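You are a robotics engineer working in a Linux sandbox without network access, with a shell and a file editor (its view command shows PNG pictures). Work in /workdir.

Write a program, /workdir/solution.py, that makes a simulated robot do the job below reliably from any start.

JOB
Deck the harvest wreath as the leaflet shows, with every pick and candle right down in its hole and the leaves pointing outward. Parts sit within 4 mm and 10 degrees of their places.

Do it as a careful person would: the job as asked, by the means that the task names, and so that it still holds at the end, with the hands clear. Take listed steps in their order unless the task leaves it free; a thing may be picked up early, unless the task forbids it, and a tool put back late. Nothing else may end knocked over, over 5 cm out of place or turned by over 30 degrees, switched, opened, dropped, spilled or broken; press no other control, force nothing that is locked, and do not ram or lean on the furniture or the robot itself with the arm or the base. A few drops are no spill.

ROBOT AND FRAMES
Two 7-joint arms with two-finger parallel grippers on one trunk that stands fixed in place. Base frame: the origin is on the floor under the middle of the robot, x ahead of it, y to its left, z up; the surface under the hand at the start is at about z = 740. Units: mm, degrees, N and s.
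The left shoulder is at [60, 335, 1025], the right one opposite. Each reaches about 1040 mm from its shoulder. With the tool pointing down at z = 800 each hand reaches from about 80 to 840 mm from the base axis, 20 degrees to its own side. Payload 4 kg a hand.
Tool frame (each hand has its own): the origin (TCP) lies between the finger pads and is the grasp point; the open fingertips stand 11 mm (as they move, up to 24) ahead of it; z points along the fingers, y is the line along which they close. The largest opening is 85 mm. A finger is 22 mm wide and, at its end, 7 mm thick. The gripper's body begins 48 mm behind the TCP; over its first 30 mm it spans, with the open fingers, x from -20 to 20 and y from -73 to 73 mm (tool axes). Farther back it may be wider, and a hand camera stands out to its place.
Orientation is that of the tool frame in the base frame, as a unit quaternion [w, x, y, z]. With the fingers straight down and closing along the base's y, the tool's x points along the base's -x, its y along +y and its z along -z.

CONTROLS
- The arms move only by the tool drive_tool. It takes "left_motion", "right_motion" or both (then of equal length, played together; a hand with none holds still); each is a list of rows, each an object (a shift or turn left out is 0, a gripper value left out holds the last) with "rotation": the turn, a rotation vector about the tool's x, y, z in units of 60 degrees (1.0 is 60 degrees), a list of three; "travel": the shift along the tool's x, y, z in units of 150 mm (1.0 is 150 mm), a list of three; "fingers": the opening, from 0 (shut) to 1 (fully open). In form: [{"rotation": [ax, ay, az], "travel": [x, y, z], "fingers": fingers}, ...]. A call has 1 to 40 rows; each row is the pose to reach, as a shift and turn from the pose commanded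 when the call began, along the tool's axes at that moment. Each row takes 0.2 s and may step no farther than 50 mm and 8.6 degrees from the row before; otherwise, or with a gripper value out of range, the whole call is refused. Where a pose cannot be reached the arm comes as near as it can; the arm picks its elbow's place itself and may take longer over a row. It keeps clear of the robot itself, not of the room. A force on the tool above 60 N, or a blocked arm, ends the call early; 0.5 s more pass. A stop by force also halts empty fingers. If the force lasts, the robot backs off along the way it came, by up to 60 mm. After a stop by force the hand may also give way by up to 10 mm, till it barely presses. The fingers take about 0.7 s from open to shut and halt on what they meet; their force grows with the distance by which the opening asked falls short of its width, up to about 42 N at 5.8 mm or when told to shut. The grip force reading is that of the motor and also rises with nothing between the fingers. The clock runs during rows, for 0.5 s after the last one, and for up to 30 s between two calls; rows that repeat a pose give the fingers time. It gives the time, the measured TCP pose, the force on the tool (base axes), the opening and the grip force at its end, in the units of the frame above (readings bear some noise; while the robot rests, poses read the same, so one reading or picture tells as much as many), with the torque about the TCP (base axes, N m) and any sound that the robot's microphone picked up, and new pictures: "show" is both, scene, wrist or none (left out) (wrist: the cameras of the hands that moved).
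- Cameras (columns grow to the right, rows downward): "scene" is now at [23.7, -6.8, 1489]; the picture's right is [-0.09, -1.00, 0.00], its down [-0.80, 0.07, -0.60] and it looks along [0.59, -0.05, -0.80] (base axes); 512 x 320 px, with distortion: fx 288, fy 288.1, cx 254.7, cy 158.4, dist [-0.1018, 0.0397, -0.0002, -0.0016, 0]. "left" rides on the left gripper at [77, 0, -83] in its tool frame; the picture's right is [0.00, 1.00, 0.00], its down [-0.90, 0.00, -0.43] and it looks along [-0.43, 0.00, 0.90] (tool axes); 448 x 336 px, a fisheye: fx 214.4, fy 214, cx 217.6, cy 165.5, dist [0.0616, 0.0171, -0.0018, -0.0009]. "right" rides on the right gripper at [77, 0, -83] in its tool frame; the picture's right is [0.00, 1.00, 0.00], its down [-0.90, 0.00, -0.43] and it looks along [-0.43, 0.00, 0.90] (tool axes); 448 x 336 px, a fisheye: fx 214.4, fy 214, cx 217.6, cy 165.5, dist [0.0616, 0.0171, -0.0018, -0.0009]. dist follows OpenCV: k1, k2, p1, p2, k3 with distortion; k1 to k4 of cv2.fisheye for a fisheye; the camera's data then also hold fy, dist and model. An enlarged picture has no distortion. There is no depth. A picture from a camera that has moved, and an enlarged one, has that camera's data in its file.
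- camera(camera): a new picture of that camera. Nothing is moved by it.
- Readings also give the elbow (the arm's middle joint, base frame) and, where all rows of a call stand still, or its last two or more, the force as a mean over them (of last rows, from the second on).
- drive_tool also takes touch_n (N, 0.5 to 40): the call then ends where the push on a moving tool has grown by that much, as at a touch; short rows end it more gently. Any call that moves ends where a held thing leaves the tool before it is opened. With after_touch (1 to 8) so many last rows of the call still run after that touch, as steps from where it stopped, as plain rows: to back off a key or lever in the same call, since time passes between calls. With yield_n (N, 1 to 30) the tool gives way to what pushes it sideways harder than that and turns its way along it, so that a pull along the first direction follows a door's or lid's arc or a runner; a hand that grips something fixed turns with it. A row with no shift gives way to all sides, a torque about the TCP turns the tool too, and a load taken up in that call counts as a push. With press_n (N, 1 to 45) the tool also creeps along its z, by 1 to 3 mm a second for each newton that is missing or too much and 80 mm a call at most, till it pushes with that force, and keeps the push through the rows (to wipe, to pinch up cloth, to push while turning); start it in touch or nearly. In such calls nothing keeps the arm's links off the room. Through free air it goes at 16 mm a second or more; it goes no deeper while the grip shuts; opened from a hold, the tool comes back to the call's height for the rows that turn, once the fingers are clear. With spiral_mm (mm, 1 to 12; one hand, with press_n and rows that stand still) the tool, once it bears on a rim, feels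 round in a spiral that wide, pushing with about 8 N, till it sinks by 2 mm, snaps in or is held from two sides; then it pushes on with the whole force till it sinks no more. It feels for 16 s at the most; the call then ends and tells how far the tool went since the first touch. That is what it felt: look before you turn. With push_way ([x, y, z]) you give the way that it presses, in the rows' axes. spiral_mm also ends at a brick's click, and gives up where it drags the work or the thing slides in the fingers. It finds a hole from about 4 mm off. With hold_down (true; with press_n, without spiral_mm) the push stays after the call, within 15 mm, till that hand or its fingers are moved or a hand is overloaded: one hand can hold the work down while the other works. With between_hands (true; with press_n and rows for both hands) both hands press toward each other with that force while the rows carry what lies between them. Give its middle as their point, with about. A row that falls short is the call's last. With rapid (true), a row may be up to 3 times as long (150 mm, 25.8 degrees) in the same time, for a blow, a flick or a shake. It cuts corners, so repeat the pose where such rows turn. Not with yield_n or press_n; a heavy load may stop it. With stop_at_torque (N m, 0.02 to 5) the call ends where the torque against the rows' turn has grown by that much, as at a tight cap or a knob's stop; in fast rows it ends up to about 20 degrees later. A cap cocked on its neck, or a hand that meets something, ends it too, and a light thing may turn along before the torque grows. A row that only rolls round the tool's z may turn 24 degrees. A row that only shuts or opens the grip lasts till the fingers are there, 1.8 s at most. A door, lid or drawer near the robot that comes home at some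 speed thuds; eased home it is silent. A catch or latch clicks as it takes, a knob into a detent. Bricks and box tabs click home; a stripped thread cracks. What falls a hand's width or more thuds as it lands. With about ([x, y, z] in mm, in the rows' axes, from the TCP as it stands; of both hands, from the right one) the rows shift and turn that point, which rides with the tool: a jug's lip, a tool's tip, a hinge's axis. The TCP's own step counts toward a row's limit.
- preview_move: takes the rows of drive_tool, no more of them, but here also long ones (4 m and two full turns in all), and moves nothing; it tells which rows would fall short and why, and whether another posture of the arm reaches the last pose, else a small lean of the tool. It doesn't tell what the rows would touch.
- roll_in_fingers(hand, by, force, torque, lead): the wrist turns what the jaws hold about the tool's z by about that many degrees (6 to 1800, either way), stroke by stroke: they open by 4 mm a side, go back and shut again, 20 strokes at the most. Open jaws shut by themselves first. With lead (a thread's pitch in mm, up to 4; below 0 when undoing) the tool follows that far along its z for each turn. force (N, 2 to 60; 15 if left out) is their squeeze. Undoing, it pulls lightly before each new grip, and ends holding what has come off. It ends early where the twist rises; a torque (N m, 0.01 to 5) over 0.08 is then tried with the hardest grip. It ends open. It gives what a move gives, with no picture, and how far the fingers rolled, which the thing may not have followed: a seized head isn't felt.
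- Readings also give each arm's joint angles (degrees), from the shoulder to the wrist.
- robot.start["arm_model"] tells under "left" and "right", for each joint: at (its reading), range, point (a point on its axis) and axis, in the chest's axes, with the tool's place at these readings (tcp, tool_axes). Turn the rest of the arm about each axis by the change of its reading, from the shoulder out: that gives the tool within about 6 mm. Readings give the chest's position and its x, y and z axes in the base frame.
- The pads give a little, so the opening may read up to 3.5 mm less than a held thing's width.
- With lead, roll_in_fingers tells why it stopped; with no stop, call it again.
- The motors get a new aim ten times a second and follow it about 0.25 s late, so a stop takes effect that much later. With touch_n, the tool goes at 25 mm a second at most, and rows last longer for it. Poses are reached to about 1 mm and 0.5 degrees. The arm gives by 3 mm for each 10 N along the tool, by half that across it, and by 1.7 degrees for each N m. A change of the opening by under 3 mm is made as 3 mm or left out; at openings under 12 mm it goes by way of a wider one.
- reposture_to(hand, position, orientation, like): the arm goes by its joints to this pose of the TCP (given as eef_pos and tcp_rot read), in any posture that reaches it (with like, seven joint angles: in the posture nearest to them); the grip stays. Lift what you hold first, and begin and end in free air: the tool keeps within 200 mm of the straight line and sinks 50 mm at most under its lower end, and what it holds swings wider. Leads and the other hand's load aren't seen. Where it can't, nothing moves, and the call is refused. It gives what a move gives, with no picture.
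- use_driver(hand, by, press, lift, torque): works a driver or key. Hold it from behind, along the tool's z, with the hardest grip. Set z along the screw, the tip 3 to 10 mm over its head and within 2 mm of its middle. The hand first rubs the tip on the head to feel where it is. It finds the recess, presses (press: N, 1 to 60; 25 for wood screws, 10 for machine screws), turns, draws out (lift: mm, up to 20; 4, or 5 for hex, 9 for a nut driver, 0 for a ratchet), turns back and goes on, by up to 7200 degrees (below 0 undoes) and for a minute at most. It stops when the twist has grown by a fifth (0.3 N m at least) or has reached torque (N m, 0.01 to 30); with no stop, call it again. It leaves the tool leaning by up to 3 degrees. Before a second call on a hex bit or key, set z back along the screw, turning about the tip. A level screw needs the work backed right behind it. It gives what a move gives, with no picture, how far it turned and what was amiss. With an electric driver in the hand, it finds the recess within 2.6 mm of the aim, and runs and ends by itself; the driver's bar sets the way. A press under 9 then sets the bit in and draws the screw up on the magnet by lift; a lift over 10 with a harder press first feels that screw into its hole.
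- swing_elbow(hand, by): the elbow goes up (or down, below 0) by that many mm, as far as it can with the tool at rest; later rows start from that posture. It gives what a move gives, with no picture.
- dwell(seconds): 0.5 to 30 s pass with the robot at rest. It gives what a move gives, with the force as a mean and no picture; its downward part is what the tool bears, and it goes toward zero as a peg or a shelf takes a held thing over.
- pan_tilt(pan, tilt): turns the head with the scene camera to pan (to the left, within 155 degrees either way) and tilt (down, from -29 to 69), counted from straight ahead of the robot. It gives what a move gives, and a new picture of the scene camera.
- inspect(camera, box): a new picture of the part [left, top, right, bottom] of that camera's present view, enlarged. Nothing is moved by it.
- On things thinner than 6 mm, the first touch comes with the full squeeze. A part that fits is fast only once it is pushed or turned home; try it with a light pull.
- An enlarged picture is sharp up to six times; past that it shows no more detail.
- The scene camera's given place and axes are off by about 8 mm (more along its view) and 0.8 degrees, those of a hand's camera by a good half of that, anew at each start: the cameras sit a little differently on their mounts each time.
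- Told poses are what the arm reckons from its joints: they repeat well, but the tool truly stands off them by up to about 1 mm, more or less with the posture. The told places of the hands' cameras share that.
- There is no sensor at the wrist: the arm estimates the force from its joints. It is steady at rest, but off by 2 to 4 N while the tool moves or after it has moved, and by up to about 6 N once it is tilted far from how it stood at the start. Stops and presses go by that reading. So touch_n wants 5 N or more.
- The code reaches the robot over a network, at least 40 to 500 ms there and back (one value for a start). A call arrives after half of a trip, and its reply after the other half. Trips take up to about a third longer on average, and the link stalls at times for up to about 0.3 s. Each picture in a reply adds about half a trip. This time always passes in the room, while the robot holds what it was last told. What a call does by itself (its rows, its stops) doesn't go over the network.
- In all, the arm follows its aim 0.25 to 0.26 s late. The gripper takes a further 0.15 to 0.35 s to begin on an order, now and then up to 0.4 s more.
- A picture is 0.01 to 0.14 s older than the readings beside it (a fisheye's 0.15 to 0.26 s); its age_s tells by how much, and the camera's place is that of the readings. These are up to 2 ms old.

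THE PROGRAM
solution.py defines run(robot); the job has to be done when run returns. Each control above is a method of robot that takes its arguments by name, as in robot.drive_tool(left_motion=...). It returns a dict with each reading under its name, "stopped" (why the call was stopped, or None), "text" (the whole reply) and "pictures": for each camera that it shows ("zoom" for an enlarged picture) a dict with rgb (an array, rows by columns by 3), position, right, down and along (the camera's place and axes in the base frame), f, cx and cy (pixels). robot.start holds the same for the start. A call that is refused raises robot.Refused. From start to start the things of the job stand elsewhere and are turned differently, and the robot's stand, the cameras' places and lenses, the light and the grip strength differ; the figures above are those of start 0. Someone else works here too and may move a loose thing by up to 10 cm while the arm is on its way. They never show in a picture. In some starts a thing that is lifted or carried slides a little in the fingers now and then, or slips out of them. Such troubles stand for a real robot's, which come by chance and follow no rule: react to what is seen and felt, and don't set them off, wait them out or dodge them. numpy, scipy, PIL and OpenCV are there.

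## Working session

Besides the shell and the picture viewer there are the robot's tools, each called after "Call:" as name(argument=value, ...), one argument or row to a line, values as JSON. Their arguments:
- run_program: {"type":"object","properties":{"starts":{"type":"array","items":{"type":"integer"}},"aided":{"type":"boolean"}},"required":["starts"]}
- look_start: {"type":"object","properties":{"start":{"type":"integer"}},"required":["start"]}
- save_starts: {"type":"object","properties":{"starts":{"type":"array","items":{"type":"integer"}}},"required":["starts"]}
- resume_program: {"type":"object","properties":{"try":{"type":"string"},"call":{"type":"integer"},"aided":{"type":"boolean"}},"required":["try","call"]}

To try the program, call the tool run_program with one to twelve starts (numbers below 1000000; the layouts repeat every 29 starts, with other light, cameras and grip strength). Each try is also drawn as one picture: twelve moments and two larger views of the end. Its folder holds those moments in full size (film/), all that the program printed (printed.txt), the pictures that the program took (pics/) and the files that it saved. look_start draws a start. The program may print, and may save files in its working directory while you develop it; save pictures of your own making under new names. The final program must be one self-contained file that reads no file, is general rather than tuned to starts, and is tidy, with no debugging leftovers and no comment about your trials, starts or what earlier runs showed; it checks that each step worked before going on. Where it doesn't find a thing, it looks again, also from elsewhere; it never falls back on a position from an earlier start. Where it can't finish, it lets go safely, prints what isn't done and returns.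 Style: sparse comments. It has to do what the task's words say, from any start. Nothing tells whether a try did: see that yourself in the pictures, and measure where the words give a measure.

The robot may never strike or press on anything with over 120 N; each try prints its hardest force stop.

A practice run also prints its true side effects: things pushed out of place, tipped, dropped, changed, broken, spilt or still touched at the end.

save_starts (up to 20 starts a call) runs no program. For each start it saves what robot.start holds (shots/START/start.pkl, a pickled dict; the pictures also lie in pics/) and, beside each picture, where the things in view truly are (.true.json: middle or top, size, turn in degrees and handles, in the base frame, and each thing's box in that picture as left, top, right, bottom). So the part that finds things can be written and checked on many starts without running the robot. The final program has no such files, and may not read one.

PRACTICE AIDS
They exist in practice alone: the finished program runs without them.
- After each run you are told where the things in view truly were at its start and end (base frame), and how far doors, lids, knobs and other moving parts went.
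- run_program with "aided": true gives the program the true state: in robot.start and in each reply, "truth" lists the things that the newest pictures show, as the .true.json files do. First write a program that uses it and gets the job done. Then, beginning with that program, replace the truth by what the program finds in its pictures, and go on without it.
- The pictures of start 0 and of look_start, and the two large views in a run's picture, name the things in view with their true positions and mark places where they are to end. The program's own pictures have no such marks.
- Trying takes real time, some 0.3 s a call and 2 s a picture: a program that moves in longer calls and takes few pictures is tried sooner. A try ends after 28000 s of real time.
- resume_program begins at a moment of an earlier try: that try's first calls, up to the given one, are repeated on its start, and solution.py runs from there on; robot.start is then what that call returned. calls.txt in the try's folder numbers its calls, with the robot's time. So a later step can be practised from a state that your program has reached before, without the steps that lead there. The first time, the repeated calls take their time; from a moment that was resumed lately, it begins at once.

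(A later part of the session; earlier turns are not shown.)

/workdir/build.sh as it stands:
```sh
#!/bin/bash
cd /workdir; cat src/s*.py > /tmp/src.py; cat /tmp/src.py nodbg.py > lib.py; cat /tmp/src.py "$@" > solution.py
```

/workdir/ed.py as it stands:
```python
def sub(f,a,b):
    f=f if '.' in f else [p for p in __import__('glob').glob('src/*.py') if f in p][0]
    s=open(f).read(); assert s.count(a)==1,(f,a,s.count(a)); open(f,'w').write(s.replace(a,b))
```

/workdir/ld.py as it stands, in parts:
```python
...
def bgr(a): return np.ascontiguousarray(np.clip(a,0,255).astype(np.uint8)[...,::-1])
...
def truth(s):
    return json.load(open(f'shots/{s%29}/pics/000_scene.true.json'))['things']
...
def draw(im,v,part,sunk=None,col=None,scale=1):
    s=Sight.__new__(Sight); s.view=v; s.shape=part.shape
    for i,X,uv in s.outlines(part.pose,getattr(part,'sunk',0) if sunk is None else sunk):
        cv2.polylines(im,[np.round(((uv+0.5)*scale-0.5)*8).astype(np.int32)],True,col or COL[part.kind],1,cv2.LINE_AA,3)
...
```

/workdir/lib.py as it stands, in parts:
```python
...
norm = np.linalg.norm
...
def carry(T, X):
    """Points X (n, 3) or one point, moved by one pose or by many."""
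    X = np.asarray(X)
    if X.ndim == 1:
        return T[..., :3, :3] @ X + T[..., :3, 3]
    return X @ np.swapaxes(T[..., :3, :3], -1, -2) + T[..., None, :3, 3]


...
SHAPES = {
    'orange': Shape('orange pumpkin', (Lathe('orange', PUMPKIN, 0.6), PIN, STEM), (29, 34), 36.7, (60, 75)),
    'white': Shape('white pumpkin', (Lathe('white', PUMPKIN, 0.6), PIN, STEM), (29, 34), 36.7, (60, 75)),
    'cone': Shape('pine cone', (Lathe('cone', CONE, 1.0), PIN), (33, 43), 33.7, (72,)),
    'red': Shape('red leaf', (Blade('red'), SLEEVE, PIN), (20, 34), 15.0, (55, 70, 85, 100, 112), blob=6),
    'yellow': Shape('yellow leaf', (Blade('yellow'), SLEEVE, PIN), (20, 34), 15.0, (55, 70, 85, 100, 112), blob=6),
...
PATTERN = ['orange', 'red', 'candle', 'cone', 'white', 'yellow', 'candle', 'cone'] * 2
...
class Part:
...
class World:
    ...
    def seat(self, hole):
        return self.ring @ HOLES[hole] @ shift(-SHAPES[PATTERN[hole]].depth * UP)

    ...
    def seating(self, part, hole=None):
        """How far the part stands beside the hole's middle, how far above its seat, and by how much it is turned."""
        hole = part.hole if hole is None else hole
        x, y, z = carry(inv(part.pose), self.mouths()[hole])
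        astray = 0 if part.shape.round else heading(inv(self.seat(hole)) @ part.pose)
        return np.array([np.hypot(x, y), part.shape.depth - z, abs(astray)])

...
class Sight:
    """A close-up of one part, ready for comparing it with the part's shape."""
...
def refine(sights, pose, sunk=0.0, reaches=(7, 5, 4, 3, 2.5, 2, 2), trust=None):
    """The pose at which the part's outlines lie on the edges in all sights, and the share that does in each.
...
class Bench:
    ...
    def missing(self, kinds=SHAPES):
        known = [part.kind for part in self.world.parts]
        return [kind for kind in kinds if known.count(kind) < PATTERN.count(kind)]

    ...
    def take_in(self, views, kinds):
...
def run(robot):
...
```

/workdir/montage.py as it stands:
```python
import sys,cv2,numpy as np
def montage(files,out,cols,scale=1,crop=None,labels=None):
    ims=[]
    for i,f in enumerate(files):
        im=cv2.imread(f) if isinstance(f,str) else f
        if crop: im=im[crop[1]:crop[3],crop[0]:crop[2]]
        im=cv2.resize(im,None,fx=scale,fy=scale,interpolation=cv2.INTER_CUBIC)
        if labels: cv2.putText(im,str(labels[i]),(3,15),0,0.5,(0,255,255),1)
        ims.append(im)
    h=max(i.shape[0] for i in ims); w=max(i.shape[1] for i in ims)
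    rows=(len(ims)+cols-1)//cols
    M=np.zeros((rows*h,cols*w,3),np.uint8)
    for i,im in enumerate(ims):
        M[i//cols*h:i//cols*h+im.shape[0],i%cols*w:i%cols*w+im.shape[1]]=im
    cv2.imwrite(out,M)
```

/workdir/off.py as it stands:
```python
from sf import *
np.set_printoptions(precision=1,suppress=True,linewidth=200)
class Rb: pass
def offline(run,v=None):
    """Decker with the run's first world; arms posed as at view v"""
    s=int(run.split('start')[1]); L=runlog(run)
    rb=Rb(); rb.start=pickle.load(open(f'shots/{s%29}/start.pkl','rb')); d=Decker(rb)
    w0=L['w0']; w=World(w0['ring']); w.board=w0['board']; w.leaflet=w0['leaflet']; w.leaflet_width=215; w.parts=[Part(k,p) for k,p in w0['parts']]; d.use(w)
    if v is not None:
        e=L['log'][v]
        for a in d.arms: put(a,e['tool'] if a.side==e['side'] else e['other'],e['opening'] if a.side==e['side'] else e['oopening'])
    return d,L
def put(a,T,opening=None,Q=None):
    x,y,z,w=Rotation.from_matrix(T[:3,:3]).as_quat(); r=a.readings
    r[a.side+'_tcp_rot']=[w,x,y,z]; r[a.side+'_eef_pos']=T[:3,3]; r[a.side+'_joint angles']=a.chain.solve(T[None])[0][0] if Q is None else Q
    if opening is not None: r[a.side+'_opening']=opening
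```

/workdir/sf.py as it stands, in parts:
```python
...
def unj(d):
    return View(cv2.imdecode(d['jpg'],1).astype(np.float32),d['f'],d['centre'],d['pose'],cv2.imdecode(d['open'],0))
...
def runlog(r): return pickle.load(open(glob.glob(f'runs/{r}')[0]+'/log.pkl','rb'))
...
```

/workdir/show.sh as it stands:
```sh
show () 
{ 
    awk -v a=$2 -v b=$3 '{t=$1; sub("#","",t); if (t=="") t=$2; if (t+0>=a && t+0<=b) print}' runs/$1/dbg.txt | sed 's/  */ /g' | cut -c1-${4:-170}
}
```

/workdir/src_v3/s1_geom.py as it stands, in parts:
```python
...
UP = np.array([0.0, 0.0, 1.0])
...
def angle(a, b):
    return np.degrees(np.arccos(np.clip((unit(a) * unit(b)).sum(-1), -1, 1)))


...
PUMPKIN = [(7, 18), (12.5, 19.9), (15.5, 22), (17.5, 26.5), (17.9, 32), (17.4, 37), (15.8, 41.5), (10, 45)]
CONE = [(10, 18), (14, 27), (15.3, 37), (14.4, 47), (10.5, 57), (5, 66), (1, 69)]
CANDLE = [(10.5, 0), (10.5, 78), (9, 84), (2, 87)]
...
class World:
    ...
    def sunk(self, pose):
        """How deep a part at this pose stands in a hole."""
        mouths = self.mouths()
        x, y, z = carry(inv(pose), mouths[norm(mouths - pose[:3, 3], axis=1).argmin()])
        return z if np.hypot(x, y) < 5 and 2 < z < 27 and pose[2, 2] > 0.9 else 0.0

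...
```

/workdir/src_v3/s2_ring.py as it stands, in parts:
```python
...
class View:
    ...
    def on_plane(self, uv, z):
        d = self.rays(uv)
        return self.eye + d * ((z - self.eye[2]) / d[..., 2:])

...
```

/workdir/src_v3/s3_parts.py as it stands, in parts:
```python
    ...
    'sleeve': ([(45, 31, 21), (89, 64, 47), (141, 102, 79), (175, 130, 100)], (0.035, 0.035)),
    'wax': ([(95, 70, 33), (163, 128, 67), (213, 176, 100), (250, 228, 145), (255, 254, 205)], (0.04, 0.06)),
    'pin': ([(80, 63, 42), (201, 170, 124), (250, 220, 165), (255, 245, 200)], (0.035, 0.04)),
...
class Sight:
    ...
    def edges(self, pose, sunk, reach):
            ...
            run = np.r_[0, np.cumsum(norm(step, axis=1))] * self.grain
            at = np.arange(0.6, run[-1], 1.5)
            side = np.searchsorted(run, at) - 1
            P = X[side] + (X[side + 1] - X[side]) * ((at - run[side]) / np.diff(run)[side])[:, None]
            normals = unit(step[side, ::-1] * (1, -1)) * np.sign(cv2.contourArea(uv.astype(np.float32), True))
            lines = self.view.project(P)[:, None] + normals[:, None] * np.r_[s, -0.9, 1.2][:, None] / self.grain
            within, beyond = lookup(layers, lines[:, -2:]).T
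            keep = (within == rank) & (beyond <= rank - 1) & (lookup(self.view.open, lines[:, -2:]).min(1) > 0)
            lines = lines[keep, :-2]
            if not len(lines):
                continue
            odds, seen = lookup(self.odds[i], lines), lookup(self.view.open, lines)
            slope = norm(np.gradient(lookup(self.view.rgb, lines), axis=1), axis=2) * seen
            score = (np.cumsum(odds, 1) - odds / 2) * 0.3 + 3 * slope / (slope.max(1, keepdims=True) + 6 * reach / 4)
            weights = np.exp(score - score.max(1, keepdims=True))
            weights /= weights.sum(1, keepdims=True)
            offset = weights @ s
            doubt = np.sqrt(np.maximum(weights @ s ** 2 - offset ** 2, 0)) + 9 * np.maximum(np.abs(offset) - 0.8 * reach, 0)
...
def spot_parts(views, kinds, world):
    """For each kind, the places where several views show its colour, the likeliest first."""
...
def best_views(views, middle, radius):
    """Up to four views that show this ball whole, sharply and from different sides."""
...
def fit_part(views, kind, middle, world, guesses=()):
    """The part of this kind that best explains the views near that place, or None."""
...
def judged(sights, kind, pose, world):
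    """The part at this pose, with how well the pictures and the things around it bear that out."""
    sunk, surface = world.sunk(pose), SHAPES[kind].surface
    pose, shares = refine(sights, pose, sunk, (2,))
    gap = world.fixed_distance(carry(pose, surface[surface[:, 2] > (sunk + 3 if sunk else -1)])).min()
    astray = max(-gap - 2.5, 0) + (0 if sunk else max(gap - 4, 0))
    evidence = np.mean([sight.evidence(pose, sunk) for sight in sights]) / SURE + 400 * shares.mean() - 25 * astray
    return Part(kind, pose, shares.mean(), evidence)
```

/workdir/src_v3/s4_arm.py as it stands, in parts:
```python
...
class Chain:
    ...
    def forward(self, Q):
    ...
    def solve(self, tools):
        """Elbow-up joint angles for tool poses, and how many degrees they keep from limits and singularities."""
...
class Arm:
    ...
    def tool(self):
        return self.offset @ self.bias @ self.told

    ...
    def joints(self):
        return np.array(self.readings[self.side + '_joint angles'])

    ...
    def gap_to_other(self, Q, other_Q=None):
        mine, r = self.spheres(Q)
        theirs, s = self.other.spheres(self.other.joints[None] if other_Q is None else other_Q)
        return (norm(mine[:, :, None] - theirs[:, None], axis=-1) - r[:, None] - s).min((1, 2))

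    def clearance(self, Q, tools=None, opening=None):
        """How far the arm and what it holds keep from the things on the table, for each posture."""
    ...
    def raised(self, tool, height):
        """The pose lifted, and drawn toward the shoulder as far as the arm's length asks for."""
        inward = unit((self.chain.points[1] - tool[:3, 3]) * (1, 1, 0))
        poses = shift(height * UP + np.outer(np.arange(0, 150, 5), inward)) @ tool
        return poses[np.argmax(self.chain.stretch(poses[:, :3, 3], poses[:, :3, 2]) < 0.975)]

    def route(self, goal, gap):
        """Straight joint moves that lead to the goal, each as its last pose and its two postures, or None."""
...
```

View /workdir/v/a.png

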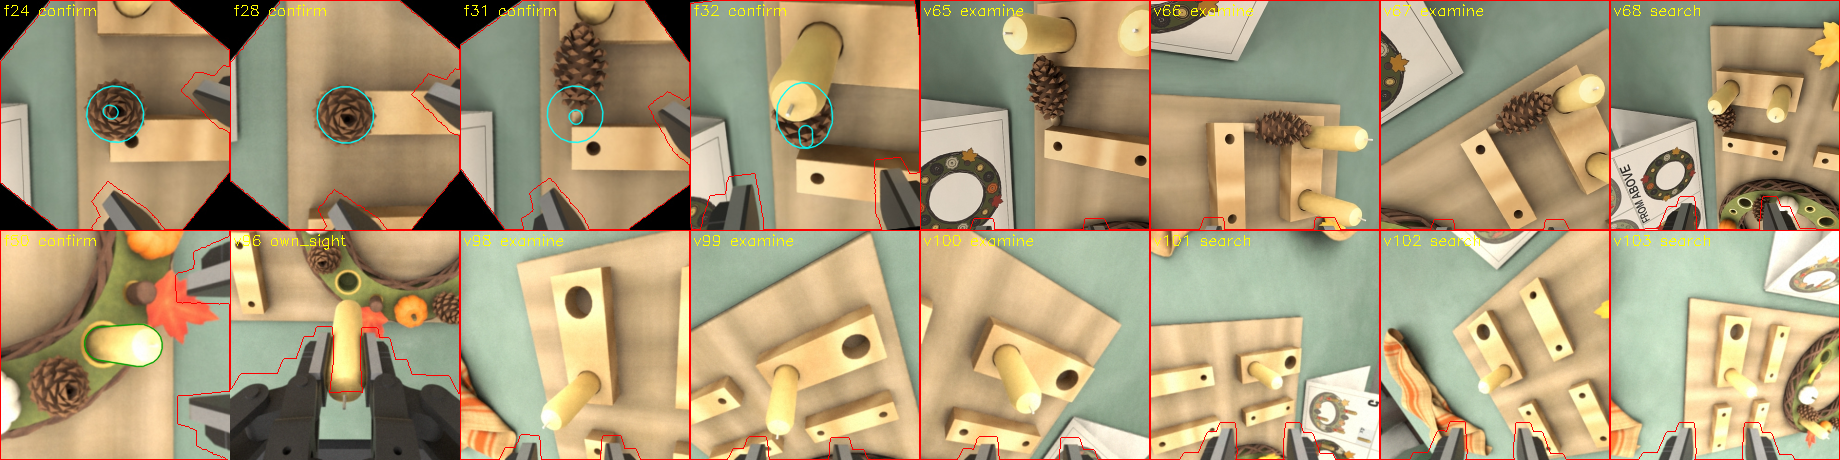

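```bash
cd /workdir; export OMP_NUM_THREADS=1; cat ld.py | head -40; cat > a2.py <<'E'
from off import *
import lib
d,L=offline('017_start70'); w=d.world; w.ring=L['ring']
idx=[i for i,e in enumerate(L['log']) if e['tag']=='check']; print(idx)
views=[unj(L['log'][i]['view']) for i in idx if 112<i<116]
ims=[]
for h in (2,10):
    shape=SHAPES['candle']; seat=w.seat(h)
    sights=[Sight(v,shape,carry(seat,shape.middle),0.5,slack=0.5) for v in views]
    pose,sh=refine(sights,seat,21,trust=(3,3,3,4,4,10)); p=Part('candle',pose); print(w.seating(p,h),sh,p.tilt)
    for s in sights:
        im=cv2.resize(bgr(s.view.rgb),None,fx=1,fy=1); draw(im,s.view,p,21); ims.append(im)
    for s in sights: ims.append(cv2.cvtColor(np.clip(128+50*s.odds[0],0,255).astype(np.uint8),cv2.COLOR_GRAY2BGR))
montage(ims,'v/a.png',6)
E
python3 a2.py
```

```text
import json,cv2,numpy as np,glob,pickle
from lib import *
from montage import montage
def pic(f):
    j=json.load(open(f.replace('.png','.json'))); j['rgb']=cv2.imread(f)[...,::-1].copy(); return j
def view_of(f):
    p=pic(f); return View.of(p,camera_pose(p))
def unpack(d):
    v=View.of(dict(rgb=d['rgb'],f=d['f'],cx=d['centre'][0],cy=d['centre'][1]),d['pose'].copy())
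    v.open=np.unpackbits(d['open'])[:v.open.size].reshape(v.open.shape); return v
def bgr(a): return np.ascontiguousarray(np.clip(a,0,255).astype(np.uint8)[...,::-1])
DATA={int(d.split('start')[1]):d for d in glob.glob('runs/009_*')+glob.glob('runs/010_*')}
def load(s):
    D=pickle.load(open(DATA[s]+'/log.pkl','rb'))
    for l in D['log']:
        l['v']=unpack(l['view'])
        if l['tag']=='cal' and l['side']!='scene':
            i=['left','right'].index(l['side']); l['v'].pose=D['off'][i]@l['v'].pose@D['err'][i]
    return D
def truth(s):
    return json.load(open(f'shots/{s%29}/pics/000_scene.true.json'))['things']
def rect(v,T,x0,x1,y0,y1,res=0.5,grid=10):
    xs=np.arange(x1,x0,-res); ys=np.arange(y1,y0,-res)
    X=carry(T,lattice(xs,ys,[0]).reshape(-1,3)).reshape(len(xs),len(ys),3)
    im=bgr(v.sample(X)); 
    if grid:
        o=im.copy()
        for x in range(int(np.ceil(x0/grid))*grid,int(x1)+1,grid):
            r=int(round((x1-x)/res)); cv2.line(o,(0,r),(im.shape[1],r),(255,0,0) if x%50 else (0,0,255),1)
        for y in range(int(np.ceil(y0/grid))*grid,int(y1)+1,grid):
            c=int(round((y1-y)/res)); cv2.line(o,(c,0),(c,im.shape[0]),(255,0,0) if y%50 else (0,0,255),1)
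        im=cv2.addWeighted(im,0.75,o,0.25,0)
        for x in range(int(np.ceil(x0/50))*50,int(x1)+1,50): cv2.putText(im,str(x),(2,int((x1-x)/res)-2),0,0.45,(0,255,255),1)
        for y in range(int(np.ceil(y0/50))*50,int(y1)+1,50): cv2.putText(im,str(y),(int((y1-y)/res)+2,12),0,0.45,(0,255,255),1)
    return im
def board_truth(s):
    c=np.array([t['centre'] for t in truth(s) if 'candle' in t['name']])
    P=json.load(open(f'shots/{s%29}/pics/000_scene.true.json'))
    c=c[np.argsort(c[:,1])]; d=c[2:].mean(0)-c[:2].mean(0); yaw=np.degrees(np.arctan2(-d[0],d[1]))
    return level(*c.mean(0)[:2],749,yaw)@shift((-72.5,0,0))
[45, 46, 47, 64, 65, 66, 83, 84, 85, 113, 114, 115]
[ 5.2 -2.3  0. ] [0.4 0.7 0.6] 5.2829545082943605
[ 4.8 -2.8  0. ] [0.7 0.6 0.4] 5.827725238860117
```

View /workdir/v/a.png

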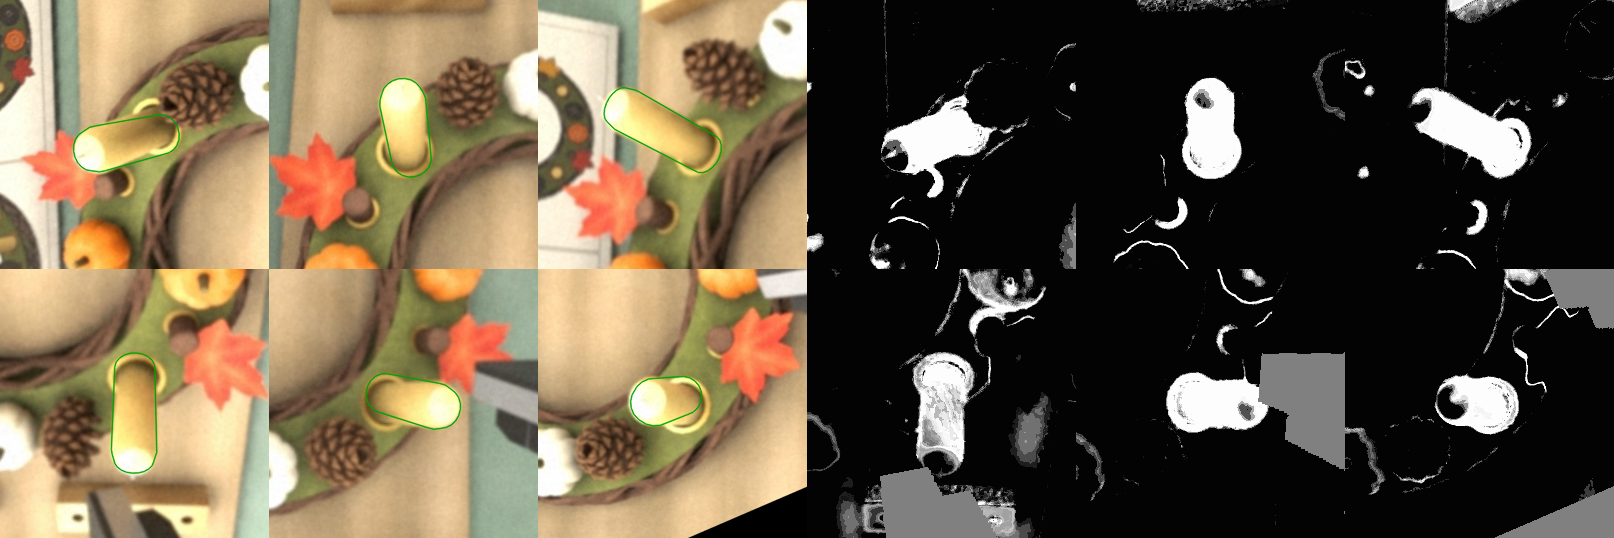

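```bash
cd /workdir; export OMP_NUM_THREADS=1; cat t3.py | head -40; cat > ev.py <<'E'
# offline perception evaluation on logged runs: ev.py survey|check|confirm RUNGLOB...
from off import *
import lib,os
from multiprocessing import Pool
NAME=dict(orange='orange',white='white',cone='pine',red='red',yellow='yellow',candle='beeswax')
def centre(p):
    S=p.shape.surface; return carry(p.pose,(S.min(0)+S.max(0))/2)
def survey(run):
    d,L=offline(run); w=d.world; w.parts=[]; s=int(run.split('start')[1])
    views=[unj(e['view']) for e in L['log'] if e['tag']=='survey']
    d.examine=lambda part:None
    d.take_in(views,d.missing()); T=truth(s); out=[]; errs=[]
    for p in w.parts:
        c=[t for t in T if t['name'].startswith(NAME[p.kind])]; t=min(c,key=lambda t:norm(t['centre']-centre(p))); e=centre(p)-t['centre']
        if p.kind=='cone' and norm(e)>50: continue
        if p.kind=='candle': errs.append(f'{e[2]:+.0f}/{norm(e[:2]):.0f}/{p.quality:.1f}')
        elif p.kind=='cone': errs.append(f'c{p.quality:.1f}')
        if norm(e)>(4.5 if p.kind=='candle' else 8) or p.quality<0.6: out.append(f'{p.kind} {e} t{p.tilt:.0f}/{t["tilt"]} q{p.quality:.2f} e{p.evidence:.0f}')
    return f'{run} missing {d.missing()} '+' '.join(sorted(errs))+' | '+'; '.join(out)
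def check(run):
    d,L=offline(run); w=d.world; w.ring=L['ring']; t=[x for f in L['final'] for x in f if 'ring' in x['name']][0]
    views=[unj(e['view']) for e in L['log'] if e['tag']=='check'][-3:]; o={}
    for h,k in enumerate(PATTERN):
        shape=SHAPES[k]; seat=w.seat(h)
        sights=[Sight(v,shape,carry(seat,shape.middle),0.5,slack=0.5) for v in views]
        pose,sh=refine(sights,seat,shape.depth,trust=(3,3,3,4,4,10)); o.setdefault(k,[]).append(np.r_[w.seating(Part(k,pose),h)[:2],sh.mean()])
    return run+' '+' '.join(f'{k[:3]} {np.max(v,0)[0]:.1f} {np.min(v,0)[1]:+.1f}..{np.max(v,0)[1]:+.1f} q{np.min(v,0)[2]:.2f}' for k,v in o.items() if k in('candle','cone','white'))
def confirm(run):
    L=runlog(run); o={}
    for f in L['fits']:
        if f['tag'] in('confirm','own') and f['kind'] in('cone','candle'):
            shape=SHAPES[f['kind']]; s=Sight(unj(f['view']),shape,carry(f['pose'],shape.middle),f['grain'],f['slack'])
            pose,(sh,)=refine([s],f['pose'],f['sunk'],(4,3,2,2),(1,1,0.7,1,1,2)); o.setdefault(f['kind']+f['tag'][0],[]).append(sh)
    return run+' '+' '.join(f'{k} {np.sort(v)[:2].round(2).tolist()} {np.mean(v):.2f}' for k,v in sorted(o.items()))
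if __name__=='__main__':
    runs=[os.path.basename(r) for g in sys.argv[2:] for r in sorted(glob.glob('runs/'+g+'*'))]
    with Pool(2) as P:
        for o in P.imap(globals()[sys.argv[1]],runs): print(o)
E
time python3 ev.py survey 014 017; python3 ev.py confirm 017
```

```text
from ld import *
np.set_printoptions(precision=1,suppress=True,linewidth=200)
R=pickle.load(open('fits.pkl','rb')); best={}; bad=[]
for s,tag,c,p in R:
    p.shape=SHAPES[p.kind]; t,d,dt,dy=match(p,s)
    b=carry(inv(board_truth(s)),p.middle)
    if p.kind=='cone' and b[0]>70 and b[1]<0 and norm(d)>20: key=(s,'farcone'); d=d*0; dt=p.tilt if p.sunk else 0
    elif norm(d)<8: key=(s,tuple(t['centre']))
    else: bad.append((s,tag,p)); continue
    if key not in best or (len(p.shares),p.evidence)>(len(best[key][0].shares),best[key][0].evidence): best[key]=(p,t,d,dt,dy,tag)
for s in sorted({r[0] for r in R}):
    for t in truth(s)[1:]:
        if (s,tuple(t['centre'])) not in best: print('MISSED',s,t['name'],t['centre'],t['tilt'])
for kind in SHAPES:
    E=np.array([(norm(d),abs(dt),abs(dy),p.quality,p.evidence) for p,t,d,dt,dy,_ in best.values() if p.kind==kind])
    print(kind,len(E),'pos %.1f/%.1f tilt %.1f/%.1f yaw %.1f/%.1f'%tuple(np.c_[E.mean(0),E.max(0)][:3].ravel()),'q min %.2f'%E[:,3].min(),'ev min %.0f'%E[:,4].min(),'| false:',sorted([(round(float(p.quality),2),int(p.evidence)) for s,tag,p in bad if p.kind==kind])[-5:])
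show=[]
for (s,_),(p,t,d,dt,dy,tag) in best.items():
    if norm(d)>3.5 or abs(dt)>8 or abs(dy)>6 or p.quality<0.6:
        print(s,p.kind,t['centre'],'tilt',t['tilt'],d,'%+.0f %+.0f q %.2f n %d sunk %.0f'%(dt,dy,p.quality,len(p.shares),p.sunk)); show.append((s,tag,p))
show+=[b for b in bad if b[2].quality>0.55]
ims=[];lab=[]
for s,tag,p in show[:18]:
    for v in (best_views(pickle.load(open(f'/tmp/views{s}.pkl','rb'))[0],p.middle,20)*2)[:3]:
            c=v.close_up(p.middle,50,0.48); im=bgr(c.rgb); draw(im,c,p); ims.append(im); lab.append(f'{s} {p.kind} {p.quality:.2f}')
if ims: montage(ims,'v/a.png',9,labels=lab)
014_start59 missing [] -0/1/0.9 -0/1/0.9 -1/1/1.0 -1/1/1.0 c0.7 c0.8 c0.9 | 
014_start60 missing [] -1/0/0.9 -1/0/1.0 -1/1/0.9 -1/1/1.0 c0.8 c0.8 c0.8 | 
014_start61 missing [] -1/0/0.9 -1/1/0.9 -1/1/1.0 -1/1/1.0 c0.8 c0.8 c0.8 | 
014_start62 missing [] -0/0/1.0 -1/0/0.9 -1/1/1.0 -2/1/0.8 c0.7 c0.8 c0.8 | 
014_start63 missing [] +0/0/1.0 +0/1/1.0 -1/1/0.9 -1/2/0.8 c0.8 c0.9 c0.9 | 
014_start64 missing [] -1/1/0.9 -1/1/0.9 -1/1/1.0 -2/0/0.8 c0.7 c0.8 c0.8 | 
014_start65 missing ['orange'] -1/1/0.8 -1/1/0.9 -1/1/0.9 -2/0/0.9 c0.8 c0.9 c0.9 | 
014_start66 missing [] -1/0/0.9 -1/1/1.0 -1/1/1.0 -1/1/1.0 c0.7 c0.8 c0.8 | 
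014_start67 missing [] -1/0/1.0 -1/1/1.0 -1/2/0.8 -1/2/0.9 c0.7 c0.7 c0.8 | 
014_start68 missing [] +0/2/0.9 -0/1/0.9 -1/1/0.9 -1/1/1.0 c0.8 c0.8 c0.8 | 
017_start69 missing [] -1/1/1.0 -1/2/1.0 -1/2/1.0 -1/2/1.0 c0.7 c0.8 c0.8 | 
017_start70 missing ['orange', 'candle'] -1/1/1.0 -1/1/1.0 -3/1/0.6 c0.7 c0.9 c0.9 | 
017_start71 missing [] +0/1/1.0 -1/0/1.0 -3/1/0.7 -3/1/0.8 c0.8 c0.8 c0.9 | 
017_start72 missing [] +0/2/1.0 -0/2/0.9 -1/1/0.9 -1/1/1.0 c0.7 c0.8 c0.8 | 
017_start73 missing ['yellow'] -0/0/0.9 -1/1/0.9 -1/1/0.9 -1/1/1.0 c0.8 c0.8 c0.9 | 
017_start74 missing [] -1/0/0.8 -1/0/0.9 -1/0/1.0 -1/1/0.9 c0.8 c0.8 c0.8 | 
017_start75 missing [] -1/0/0.9 -1/1/0.9 -1/1/1.0 -1/1/1.0 c0.7 c0.9 c0.9 | 
017_start76 missing [] -1/1/1.0 -1/2/0.8 -1/2/0.9 -2/1/1.0 c0.8 c0.8 c0.9 | 
017_start77 missing [] -0/1/0.9 -1/1/1.0 -2/1/0.8 -2/1/0.9 c0.7 c0.8 c0.8 | 
017_start78 missing [] -1/0/0.9 -1/1/0.8 -1/1/0.9 -1/2/1.0 c0.8 c0.8 c0.8 | 
017_start69 candlec [0.73, 0.77] 0.89 candleo [0.79, 0.9] 0.92 conec [0.84, 0.85] 0.90 coneo [0.84, 0.89] 0.91
017_start70 candlec [0.79, 0.8] 0.88 candleo [0.66, 0.78] 0.89 conec [0.63, 0.69] 0.87 coneo [0.89, 0.91] 0.92
017_start71 candlec [0.85, 0.86] 0.91 candleo [0.92, 0.97] 0.97 conec [0.8, 0.84] 0.89 coneo [0.7, 0.9] 0.86
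017_start72 candlec [0.77, 0.85] 0.92 candleo [0.96, 1.0] 0.99 conec [0.75, 0.77] 0.88 coneo [0.91, 0.92] 0.94
017_start73 candlec [0.78, 0.8] 0.89 candleo [1.0, 1.0] 1.00 conec [0.81, 0.89] 0.91 coneo [0.84, 0.89] 0.91
017_start74 candlec [0.83, 0.85] 0.91 candleo [0.49, 0.93] 0.92 conec [0.62, 0.9] 0.90 coneo [0.78, 0.85] 0.86
017_start75 candlec [0.83, 0.85] 0.92 candleo [1.0, 1.0] 1.00 conec [0.83, 0.83] 0.92 coneo [0.92, 0.93] 0.94
017_start76 candlec [0.76, 0.77] 0.90 candleo [0.96, 1.0] 0.99 conec [0.67, 0.73] 0.86 coneo [0.89, 0.91] 0.93
017_start77 candlec [0.76, 0.78] 0.91 candleo [0.64, 0.85] 0.86 conec [0.19, 0.52] 0.70 coneo [0.76, 0.77] 0.86
017_start78 candlec [0.7, 0.77] 0.89 candleo [0.88, 0.94] 0.96 conec [0.5, 0.55] 0.76 coneo [0.85, 0.87] 0.93
real	1m13.236s
user	2m23.492s
sys	0m0.983s
```

```bash
cd /workdir; export OMP_NUM_THREADS=1; python3 ev.py check 017 | cut -c1-120; cat > e_tmp.py <<'E'
from ed import sub
sub('s3','''            lines = lines[keep, :-2]
''','''            if sunk and self.shape.pieces[i].colour == 'wax':
                # A hole's rim has nearly the colour of the wax.
                collar = carry(pose, sunk * UP)
                keep &= (norm(self.view.on_plane(lines[:, 12], collar[2]) - collar, axis=1) > 16) | (P[:, 2] > collar[2] + 50)
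            lines = lines[keep, :-2]
''')
sub('s3',"(255, 254, 205)]","(255, 254, 205), (255, 255, 232)]")
sub('s1',"CONE = [(10, 18), (14, 27), (15.3, 37), (14.4, 47), (10.5, 57), (5, 66), (1, 69)]","CONE = [(10, 18), (14.4, 27), (16, 37), (14.8, 47), (10.5, 57), (5, 66), (1, 69)]")
sub('s3',"- 25 * astray","- 25 * astray - 8 * astray ** 2")
E
python3 e_tmp.py; ./build.sh dev.py; python3 ev.py check 017 | cut -c1-120;python3 ev.py confirm 017; python3 ev.py survey 017
```

```text
017_start69 can 4.8 -1.9..-0.7 q0.65 con 1.7 -0.4..+0.6 q0.88 whi 0.6 +0.2..+0.6 q0.82
017_start70 can 5.3 -3.2..-1.1 q0.56 con 0.7 -0.7..+0.2 q0.89 whi 0.4 +0.4..+0.5 q0.76
017_start71 can 4.6 -2.8..-1.5 q0.68 con 0.9 -0.7..+0.8 q0.71 whi 0.8 -0.4..-0.4 q0.90
017_start72 can 5.4 -0.7..+0.2 q0.63 con 1.1 +0.5..+1.4 q0.88 whi 0.5 +1.1..+1.5 q0.85
017_start73 can 5.4 -2.2..-0.9 q0.59 con 0.8 -0.3..+0.8 q0.82 whi 0.9 +0.2..+0.6 q0.79
017_start74 can 4.6 -2.5..-2.2 q0.68 con 1.2 -0.7..+0.7 q0.84 whi 0.5 -0.3..-0.3 q0.86
017_start75 can 5.4 -1.5..-0.9 q0.62 con 1.5 -0.2..+1.6 q0.79 whi 0.9 +0.8..+0.8 q0.81
017_start76 can 4.4 -2.1..-1.2 q0.70 con 1.4 -0.5..+0.2 q0.83 whi 0.6 -0.7..+0.1 q0.90
017_start77 can 4.4 -2.8..-1.8 q0.69 con 0.9 -0.1..+0.3 q0.78 whi 0.5 -0.2..+0.5 q0.87
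017_start78 can 4.9 -2.4..-1.7 q0.62 con 1.1 -0.7..+1.1 q0.83 whi 1.2 -0.0..+1.1 q0.91
017_start69 can 1.9 -1.6..-0.7 q0.81 con 1.9 -0.2..+0.5 q0.89 whi 0.6 +0.2..+0.6 q0.82
017_start70 can 2.1 -1.1..-0.4 q0.80 con 1.0 -1.0..+0.2 q0.90 whi 0.4 +0.4..+0.5 q0.76
017_start71 can 0.9 -2.1..-1.4 q0.82 con 0.9 -0.6..+0.8 q0.73 whi 0.8 -0.4..-0.4 q0.90
017_start72 can 2.3 -0.3..+0.4 q0.77 con 1.4 +0.5..+1.3 q0.87 whi 0.5 +1.1..+1.5 q0.85
017_start73 can 1.1 -1.8..-0.1 q0.96 con 1.2 -0.3..+0.9 q0.80 whi 0.9 +0.2..+0.6 q0.78
017_start74 can 1.2 -2.0..-0.9 q0.93 con 1.0 -0.6..+0.4 q0.83 whi 0.5 -0.3..-0.3 q0.86
017_start75 can 1.5 -0.7..+0.0 q0.76 con 1.6 -0.3..+1.2 q0.79 whi 0.9 +0.8..+0.8 q0.81
017_start76 can 0.9 -1.7..-0.9 q0.87 con 1.3 -0.5..+0.4 q0.85 whi 0.6 -0.7..+0.1 q0.90
017_start77 can 0.7 -1.8..-1.6 q0.98 con 1.1 -0.2..+0.2 q0.79 whi 0.5 -0.2..+0.5 q0.87
017_start78 can 1.4 -1.5..-0.7 q0.76 con 1.4 -0.8..+1.2 q0.84 whi 1.2 -0.0..+1.1 q0.91
017_start69 candlec [0.94, 0.94] 0.99 candleo [0.86, 0.87] 0.93 conec [0.83, 0.85] 0.93 coneo [0.88, 0.98] 0.96
017_start70 candlec [0.66, 0.98] 0.95 candleo [0.66, 0.78] 0.89 conec [0.85, 0.91] 0.97 coneo [0.88, 0.89] 0.94
017_start71 candlec [0.51, 0.97] 0.93 candleo [0.92, 1.0] 0.98 conec [0.96, 0.96] 0.98 coneo [0.66, 0.88] 0.85
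017_start72 candlec [0.94, 0.98] 0.99 candleo [0.96, 1.0] 0.99 conec [0.94, 0.94] 0.97 coneo [0.82, 0.92] 0.93
017_start73 candlec [0.96, 0.96] 0.98 candleo [1.0, 1.0] 1.00 conec [0.94, 0.97] 0.97 coneo [0.88, 0.9] 0.92
017_start74 candlec [0.96, 0.97] 0.99 candleo [0.47, 0.95] 0.92 conec [0.81, 0.93] 0.96 coneo [0.8, 0.84] 0.87
017_start75 candlec [1.0, 1.0] 1.00 candleo [1.0, 1.0] 1.00 conec [0.94, 0.96] 0.97 coneo [0.89, 0.91] 0.93
017_start76 candlec [0.7, 0.97] 0.96 candleo [0.96, 0.96] 0.98 conec [0.87, 0.9] 0.95 coneo [0.9, 0.91] 0.93
017_start77 candlec [0.78, 0.91] 0.96 candleo [0.64, 0.86] 0.86 conec [0.17, 0.54] 0.80 coneo [0.88, 0.91] 0.93
017_start78 candlec [0.77, 0.83] 0.95 candleo [0.88, 0.94] 0.96 conec [0.8, 0.91] 0.95 coneo [0.95, 0.95] 0.97
017_start69 missing [] -0/2/1.0 -1/1/1.0 -1/1/1.0 -1/2/1.0 c0.6 c0.8 c0.9 | 
017_start70 missing ['orange'] +0/2/0.8 +1/2/0.7 -1/1/1.0 -1/1/1.0 c0.8 c0.9 c0.9 | 
017_start71 missing [] +0/0/1.0 -0/0/1.0 -0/1/0.8 -0/1/1.0 c0.8 c0.9 c0.9 | 
017_start72 missing [] +0/1/0.9 +0/2/1.0 -1/1/1.0 -1/1/1.0 c0.8 c0.8 c0.9 | 
017_start73 missing ['yellow'] +0/1/1.0 -0/0/1.0 -0/1/0.9 -0/1/1.0 c0.8 c0.9 c0.9 | 
017_start74 missing [] -0/0/0.9 -0/0/1.0 -1/1/1.0 -1/1/1.0 c0.8 c0.8 c0.9 | 
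017_start75 missing [] -0/0/1.0 -1/0/1.0 -1/1/1.0 -1/1/1.0 c0.8 c0.9 c0.9 | 
017_start76 missing [] -1/1/1.0 -1/1/1.0 -1/2/0.9 -1/2/1.0 c0.8 c0.9 c0.9 | 
017_start77 missing [] -0/0/0.9 -0/0/1.0 -1/0/0.9 -1/0/1.0 c0.8 c0.8 c0.8 | 
017_start78 missing ['candle'] -0/1/0.9 -1/0/0.9 -1/0/1.0 c0.8 c0.8 c0.9 | 
```

```bash
cd /workdir; export OMP_NUM_THREADS=1; cat > a2.py <<'E'
from ev import *
ims=[];lab=[]
def add(s,pose,sunk,t):
    im=bgr(s.view.rgb); draw(im,s.view,Part('candle',pose),sunk); ims.append(cv2.resize(im,(260,260))); lab.append(t)
    ims.append(cv2.resize(cv2.cvtColor(np.clip(128+50*s.odds[0],0,255).astype(np.uint8),cv2.COLOR_GRAY2BGR),(260,260))); lab.append('')
for run in ('017_start70','017_start71','017_start74','017_start76'):
    L=runlog(run)
    for f in L['fits']:
        if f['tag'] in('confirm','own') and f['kind']=='candle':
            shape=SHAPES[f['kind']]; s=Sight(unj(f['view']),shape,carry(f['pose'],shape.middle),f['grain'],f['slack'])
            pose,(sh,)=refine([s],f['pose'],f['sunk'],(4,3,2,2),(1,1,0.7,1,1,2))
            if sh<0.72: add(s,pose,f['sunk'],f'{run[-2:]} {sh:.2f}')
d,L=offline('017_start78'); w=d.world; old=[p for p in w.parts if p.kind=='candle']; w.parts=[]
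views=[unj(e['view']) for e in L['log'] if e['tag']=='survey']
for p in old:
    q=fit_part(views,'candle',p.middle,w); print(p.middle,q.middle,q.tilt,q.quality,q.evidence)
    if q.quality<0.7 or q.evidence<700:
        for v in best_views(views,p.middle,35): add(Sight(v,q.shape,p.middle,0.5),q.pose,w.sunk(q.pose),'78')
print([s[:8] for k,s in spot_parts(views,['candle'],w)])
montage(ims,'v/a.png',6,labels=lab)
E
python3 a2.py
```

```text
[ 746.  -297.2  789.4] [ 746.3 -297.4  790.1] 0.702177120226491 0.9266666666666666 1134.287882486979
[737.7 251.4 788.7] [737.9 251.8 789.5] 0.350482088184874 0.9342105263157895 1130.2174136513158
[802.7 252.9 789.3] [803.  253.3 789.8] 0.4402166092728231 0.9531105990783411 1205.0561292797738
[ 810.7 -296.3  789.8] [ 811.1 -296.6  789.8] 0.315820446235483 1.0 1024.6007690429688
[array([[ 746.1, -298. ,  818.4],
       [ 811.1, -297. ,  823.4],
       [ 737.8,  252. ,  813.4],
       [ 802.8,  253. ,  813.4],
       [ 802.8,  253. ,  788.4],
       [ 674.4, -189. ,  783.4],
       [ 564.5,  134.4,  778.4],
       [ 582.8,  249.6,  773.4]])]
```

View /workdir/v/a.png

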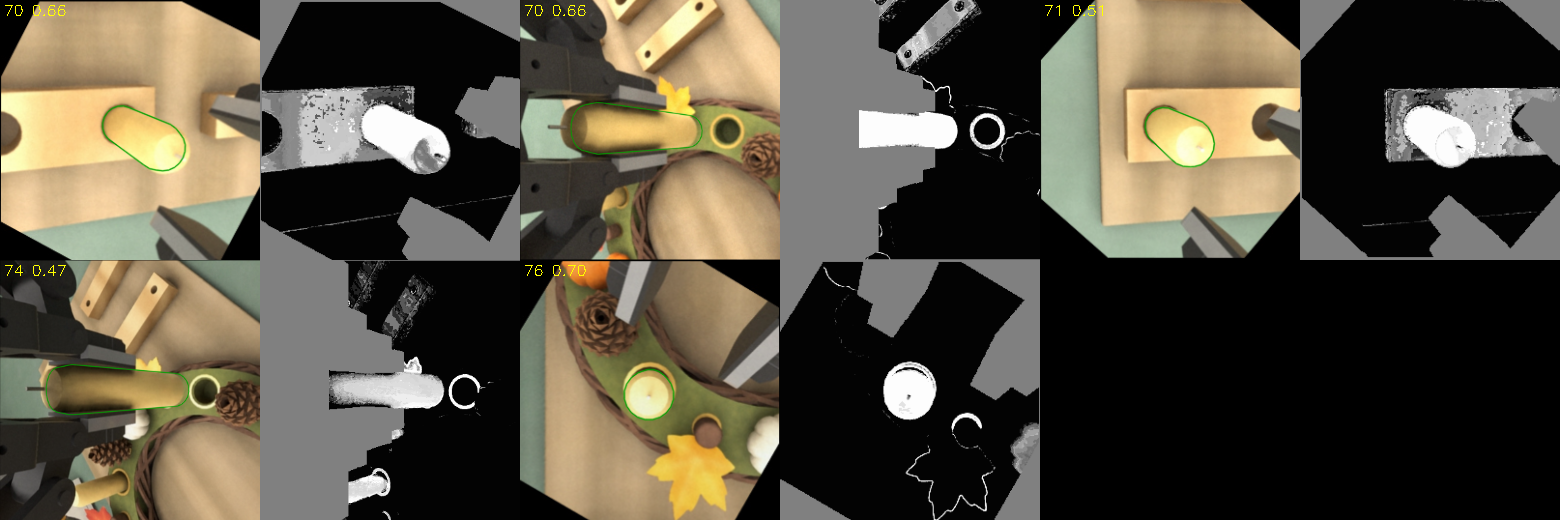

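```bash
cd /workdir; export OMP_NUM_THREADS=1; source show.sh; show 017_start69 125 250 130 | grep -v -E "stop |rims|own"; cat > a2.py <<'E'
from off import *
d,L=offline('017_start69',30); w=d.world; left,right=d.arms
for v in range(26,34): e=L['log'][v]; print(v,e['t'],e['side'],e['tag'],e['tool'][:3,3],e['other'][:3,3],e['opening'],e['oopening'])
print(left.joints,right.joints,left.clearance(left.joints[None]),left.gap_to_other(left.joints[None]))
r=left.route(left.home,10); print(r and [x[0][:3,3] for x in r])
print(angle(left.tool[:3,2],-UP))
E
python3 a2.py
```

```text
# 136 c 11 v21 f1 confirm white 0.97 [-0.03 -0.84 -0.1 ] 0.01
# 143 c 11 v21 f1 grip 36.40 [0.1 0.2 1.1] [-0.37 -0.16 -0.59]
# 155 c 12 v23 f2 insert 12 0.82 [ 0.63 -0.57] [-1.3 -0.5 4.5]
# 161 c 12 v24 f3 confirm white 1.00 [ 0.5 -0.64 0.52] 0.90
 161 c 13 v24 f3 PICK orange [524.6 182.49 767.61] 87.84 left 19.65 [5.39] direct
# 171 c 13 v25 f4 confirm orange 0.84 [-0.21 -0.25 0.05] 0.45
# 177 c 13 v25 f4 grip 36.70 [-2.4 1.5 -0.2] [-0.6 0.09 -0.1 ]
# 181 c 13 v25 f4 reposture left True [ 29. 28. 32. 106. -44. 49. -62.] [ -21. 32. -39. 104. 7. 38. -106.]
 204 c 14 v28 f4 measure [0.95 0.95 0.97] [-0.35 -0.27 0.2 ] 0.52
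# 218 c 14 v28 f7 reposture right True [ -86. 47. -117. 99. 42. 102. 61.] [-43. 0. -13. 100. 0. 80. 119.]
# 238 c 14 v30 f8 insert 0 -0.15 [-0.07 -0.58] [-2.8 -1. 3.6]
# 243 c 14 v31 f9 confirm orange 1.00 [ 0.17 -0.5 -0.26] 0.89
 243 c 15 v31 f9 PICK orange [ 417.77 -284.51 771.72] 0.00 right 0.00 [33.36] direct
 246 c 15 v31 f9 TROUBLE the left arm has no clear way
26 203.9 right measure [ 463.7 -119.7  853.3] [397.8  -0.5 879.2] 85.0 36.7
27 203.9 left own_sight [397.8  -0.5 879.2] [ 463.7 -119.7  853.3] 36.7 85.0
28 232.1 left insert [619.  -88.3 889.5] [ 329.9 -480.3 1080. ] 36.7 85.0
29 232.1 left own_sight [619.  -88.3 889.5] [ 329.9 -480.3 1080. ] 36.7 85.0
30 243.3 left confirm [637.5 -83.1 820.5] [ 329.9 -480.3 1080. ] 51.1 85.0
31 255.3 right examine [ 397.8 -362.4  872.1] [ 573.9 -101.   843.7] 51.1 61.2
32 269.8 right examine [ 420.3 -308.   898.4] [ 329.6  479.5 1079.9] 51.1 61.2
33 274.1 right examine [ 452.7 -302.   894.9] [ 329.6  479.6 1079.9] 51.1 61.2
[  42.7   74.   -32.3   74.5  112.1   86.8 -136.9] [-42.6   0.5 -13.5  99.9   0.3  79.9 118.9] [9.7] [258.7]
None
70.46818652414545
```

```bash
cd /workdir; export OMP_NUM_THREADS=1; cat >> a2.py <<'E'
self=left; goal=left.home
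lifts = (0, 45, 100, 180)
poses = np.array([self.raised(T, h) if h else T for T in (self.tool, goal) for h in lifts] + [self.home])
Q, room = self.chain.solve(poses); print(Q,room)
for a,b in ((0,1),(0,2),(0,3),(0,4),(1,4),(2,4),(3,4),(3,7)):
    path = np.linspace(Q[a], Q[b],60); X = self.chain.forward(path)[0][:, :3, 3]
    print(a,b,norm(X[:, None] - np.linspace(X[0], X[-1], 20), axis=-1).min(1).max(), X[:, 2].min() - min(X[0, 2], X[-1, 2]), self.gap_to_other(path).min(), self.clearance(path).min())
E
python3 a2.py | tail -18
```

```text
70.46818652414545
[[  42.7   74.   -32.3   74.5  112.1   86.8 -136.9]
 [  41.8   69.4  -34.    76.1  110.6   87.4 -133.7]
 [  40.9   64.1  -35.9   76.7  108.4   88.  -129. ]
 [  40.    57.   -38.4   75.3  105.1   88.5 -120.9]
 [ -42.7    0.3  -13.4  100.     0.1   79.7  -60.7]
 [ -42.5   -0.4  -13.    92.4   -0.1   88.   -60.5]
 [ -42.6    0.   -13.2   81.9    0.    98.   -60.6]
 [ -43.9    3.3  -16.1   63.5    1.   113.3  -61.8]
 [ -42.7    0.3  -13.4  100.     0.1   79.7  -60.7]] [30.1 29.6 29.  28.5 37.3 29.  19.   3.7 37.3]
0 1 1.206144579317855 0.0 228.45852170901526 9.682844030047818
0 2 2.9741873909849437 0.0 196.25050003075052 9.682844030047818
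0 3 7.0042439829637075 0.0 163.69404179475367 9.682844030047818
0 4 193.7606867564297 0.0 258.68171438538184 9.682844030047818
1 4 186.41049520988477 0.0 228.45852170901526 32.0
2 4 178.8089653749251 0.0 196.25050003075052 32.0
3 4 170.04906760438843 0.0 163.69404179475367 32.0
3 7 191.4592603687349 0.0 163.69404179475367 32.0
```

```bash
cd /workdir; export OMP_NUM_THREADS=1; cat > e_tmp.py <<'E'
from ed import sub
sub('s4','stray < 170','stray < 260')
sub('s1','* (1, 1, 0.4)) < 12','* (1, 1, 0.3)) < 12')
sub('s7','''        return pose if share > 0.5 and''','''        needed = 0.5 * 0.75 ** sum(norm(part.middle - place) < 4 for place in self.mishaps)
        return pose if share > needed and''')
E
python3 e_tmp.py; ./build.sh dev.py; rm -r src_v3; cp -r src src_v3
```

```text
(no output)
```

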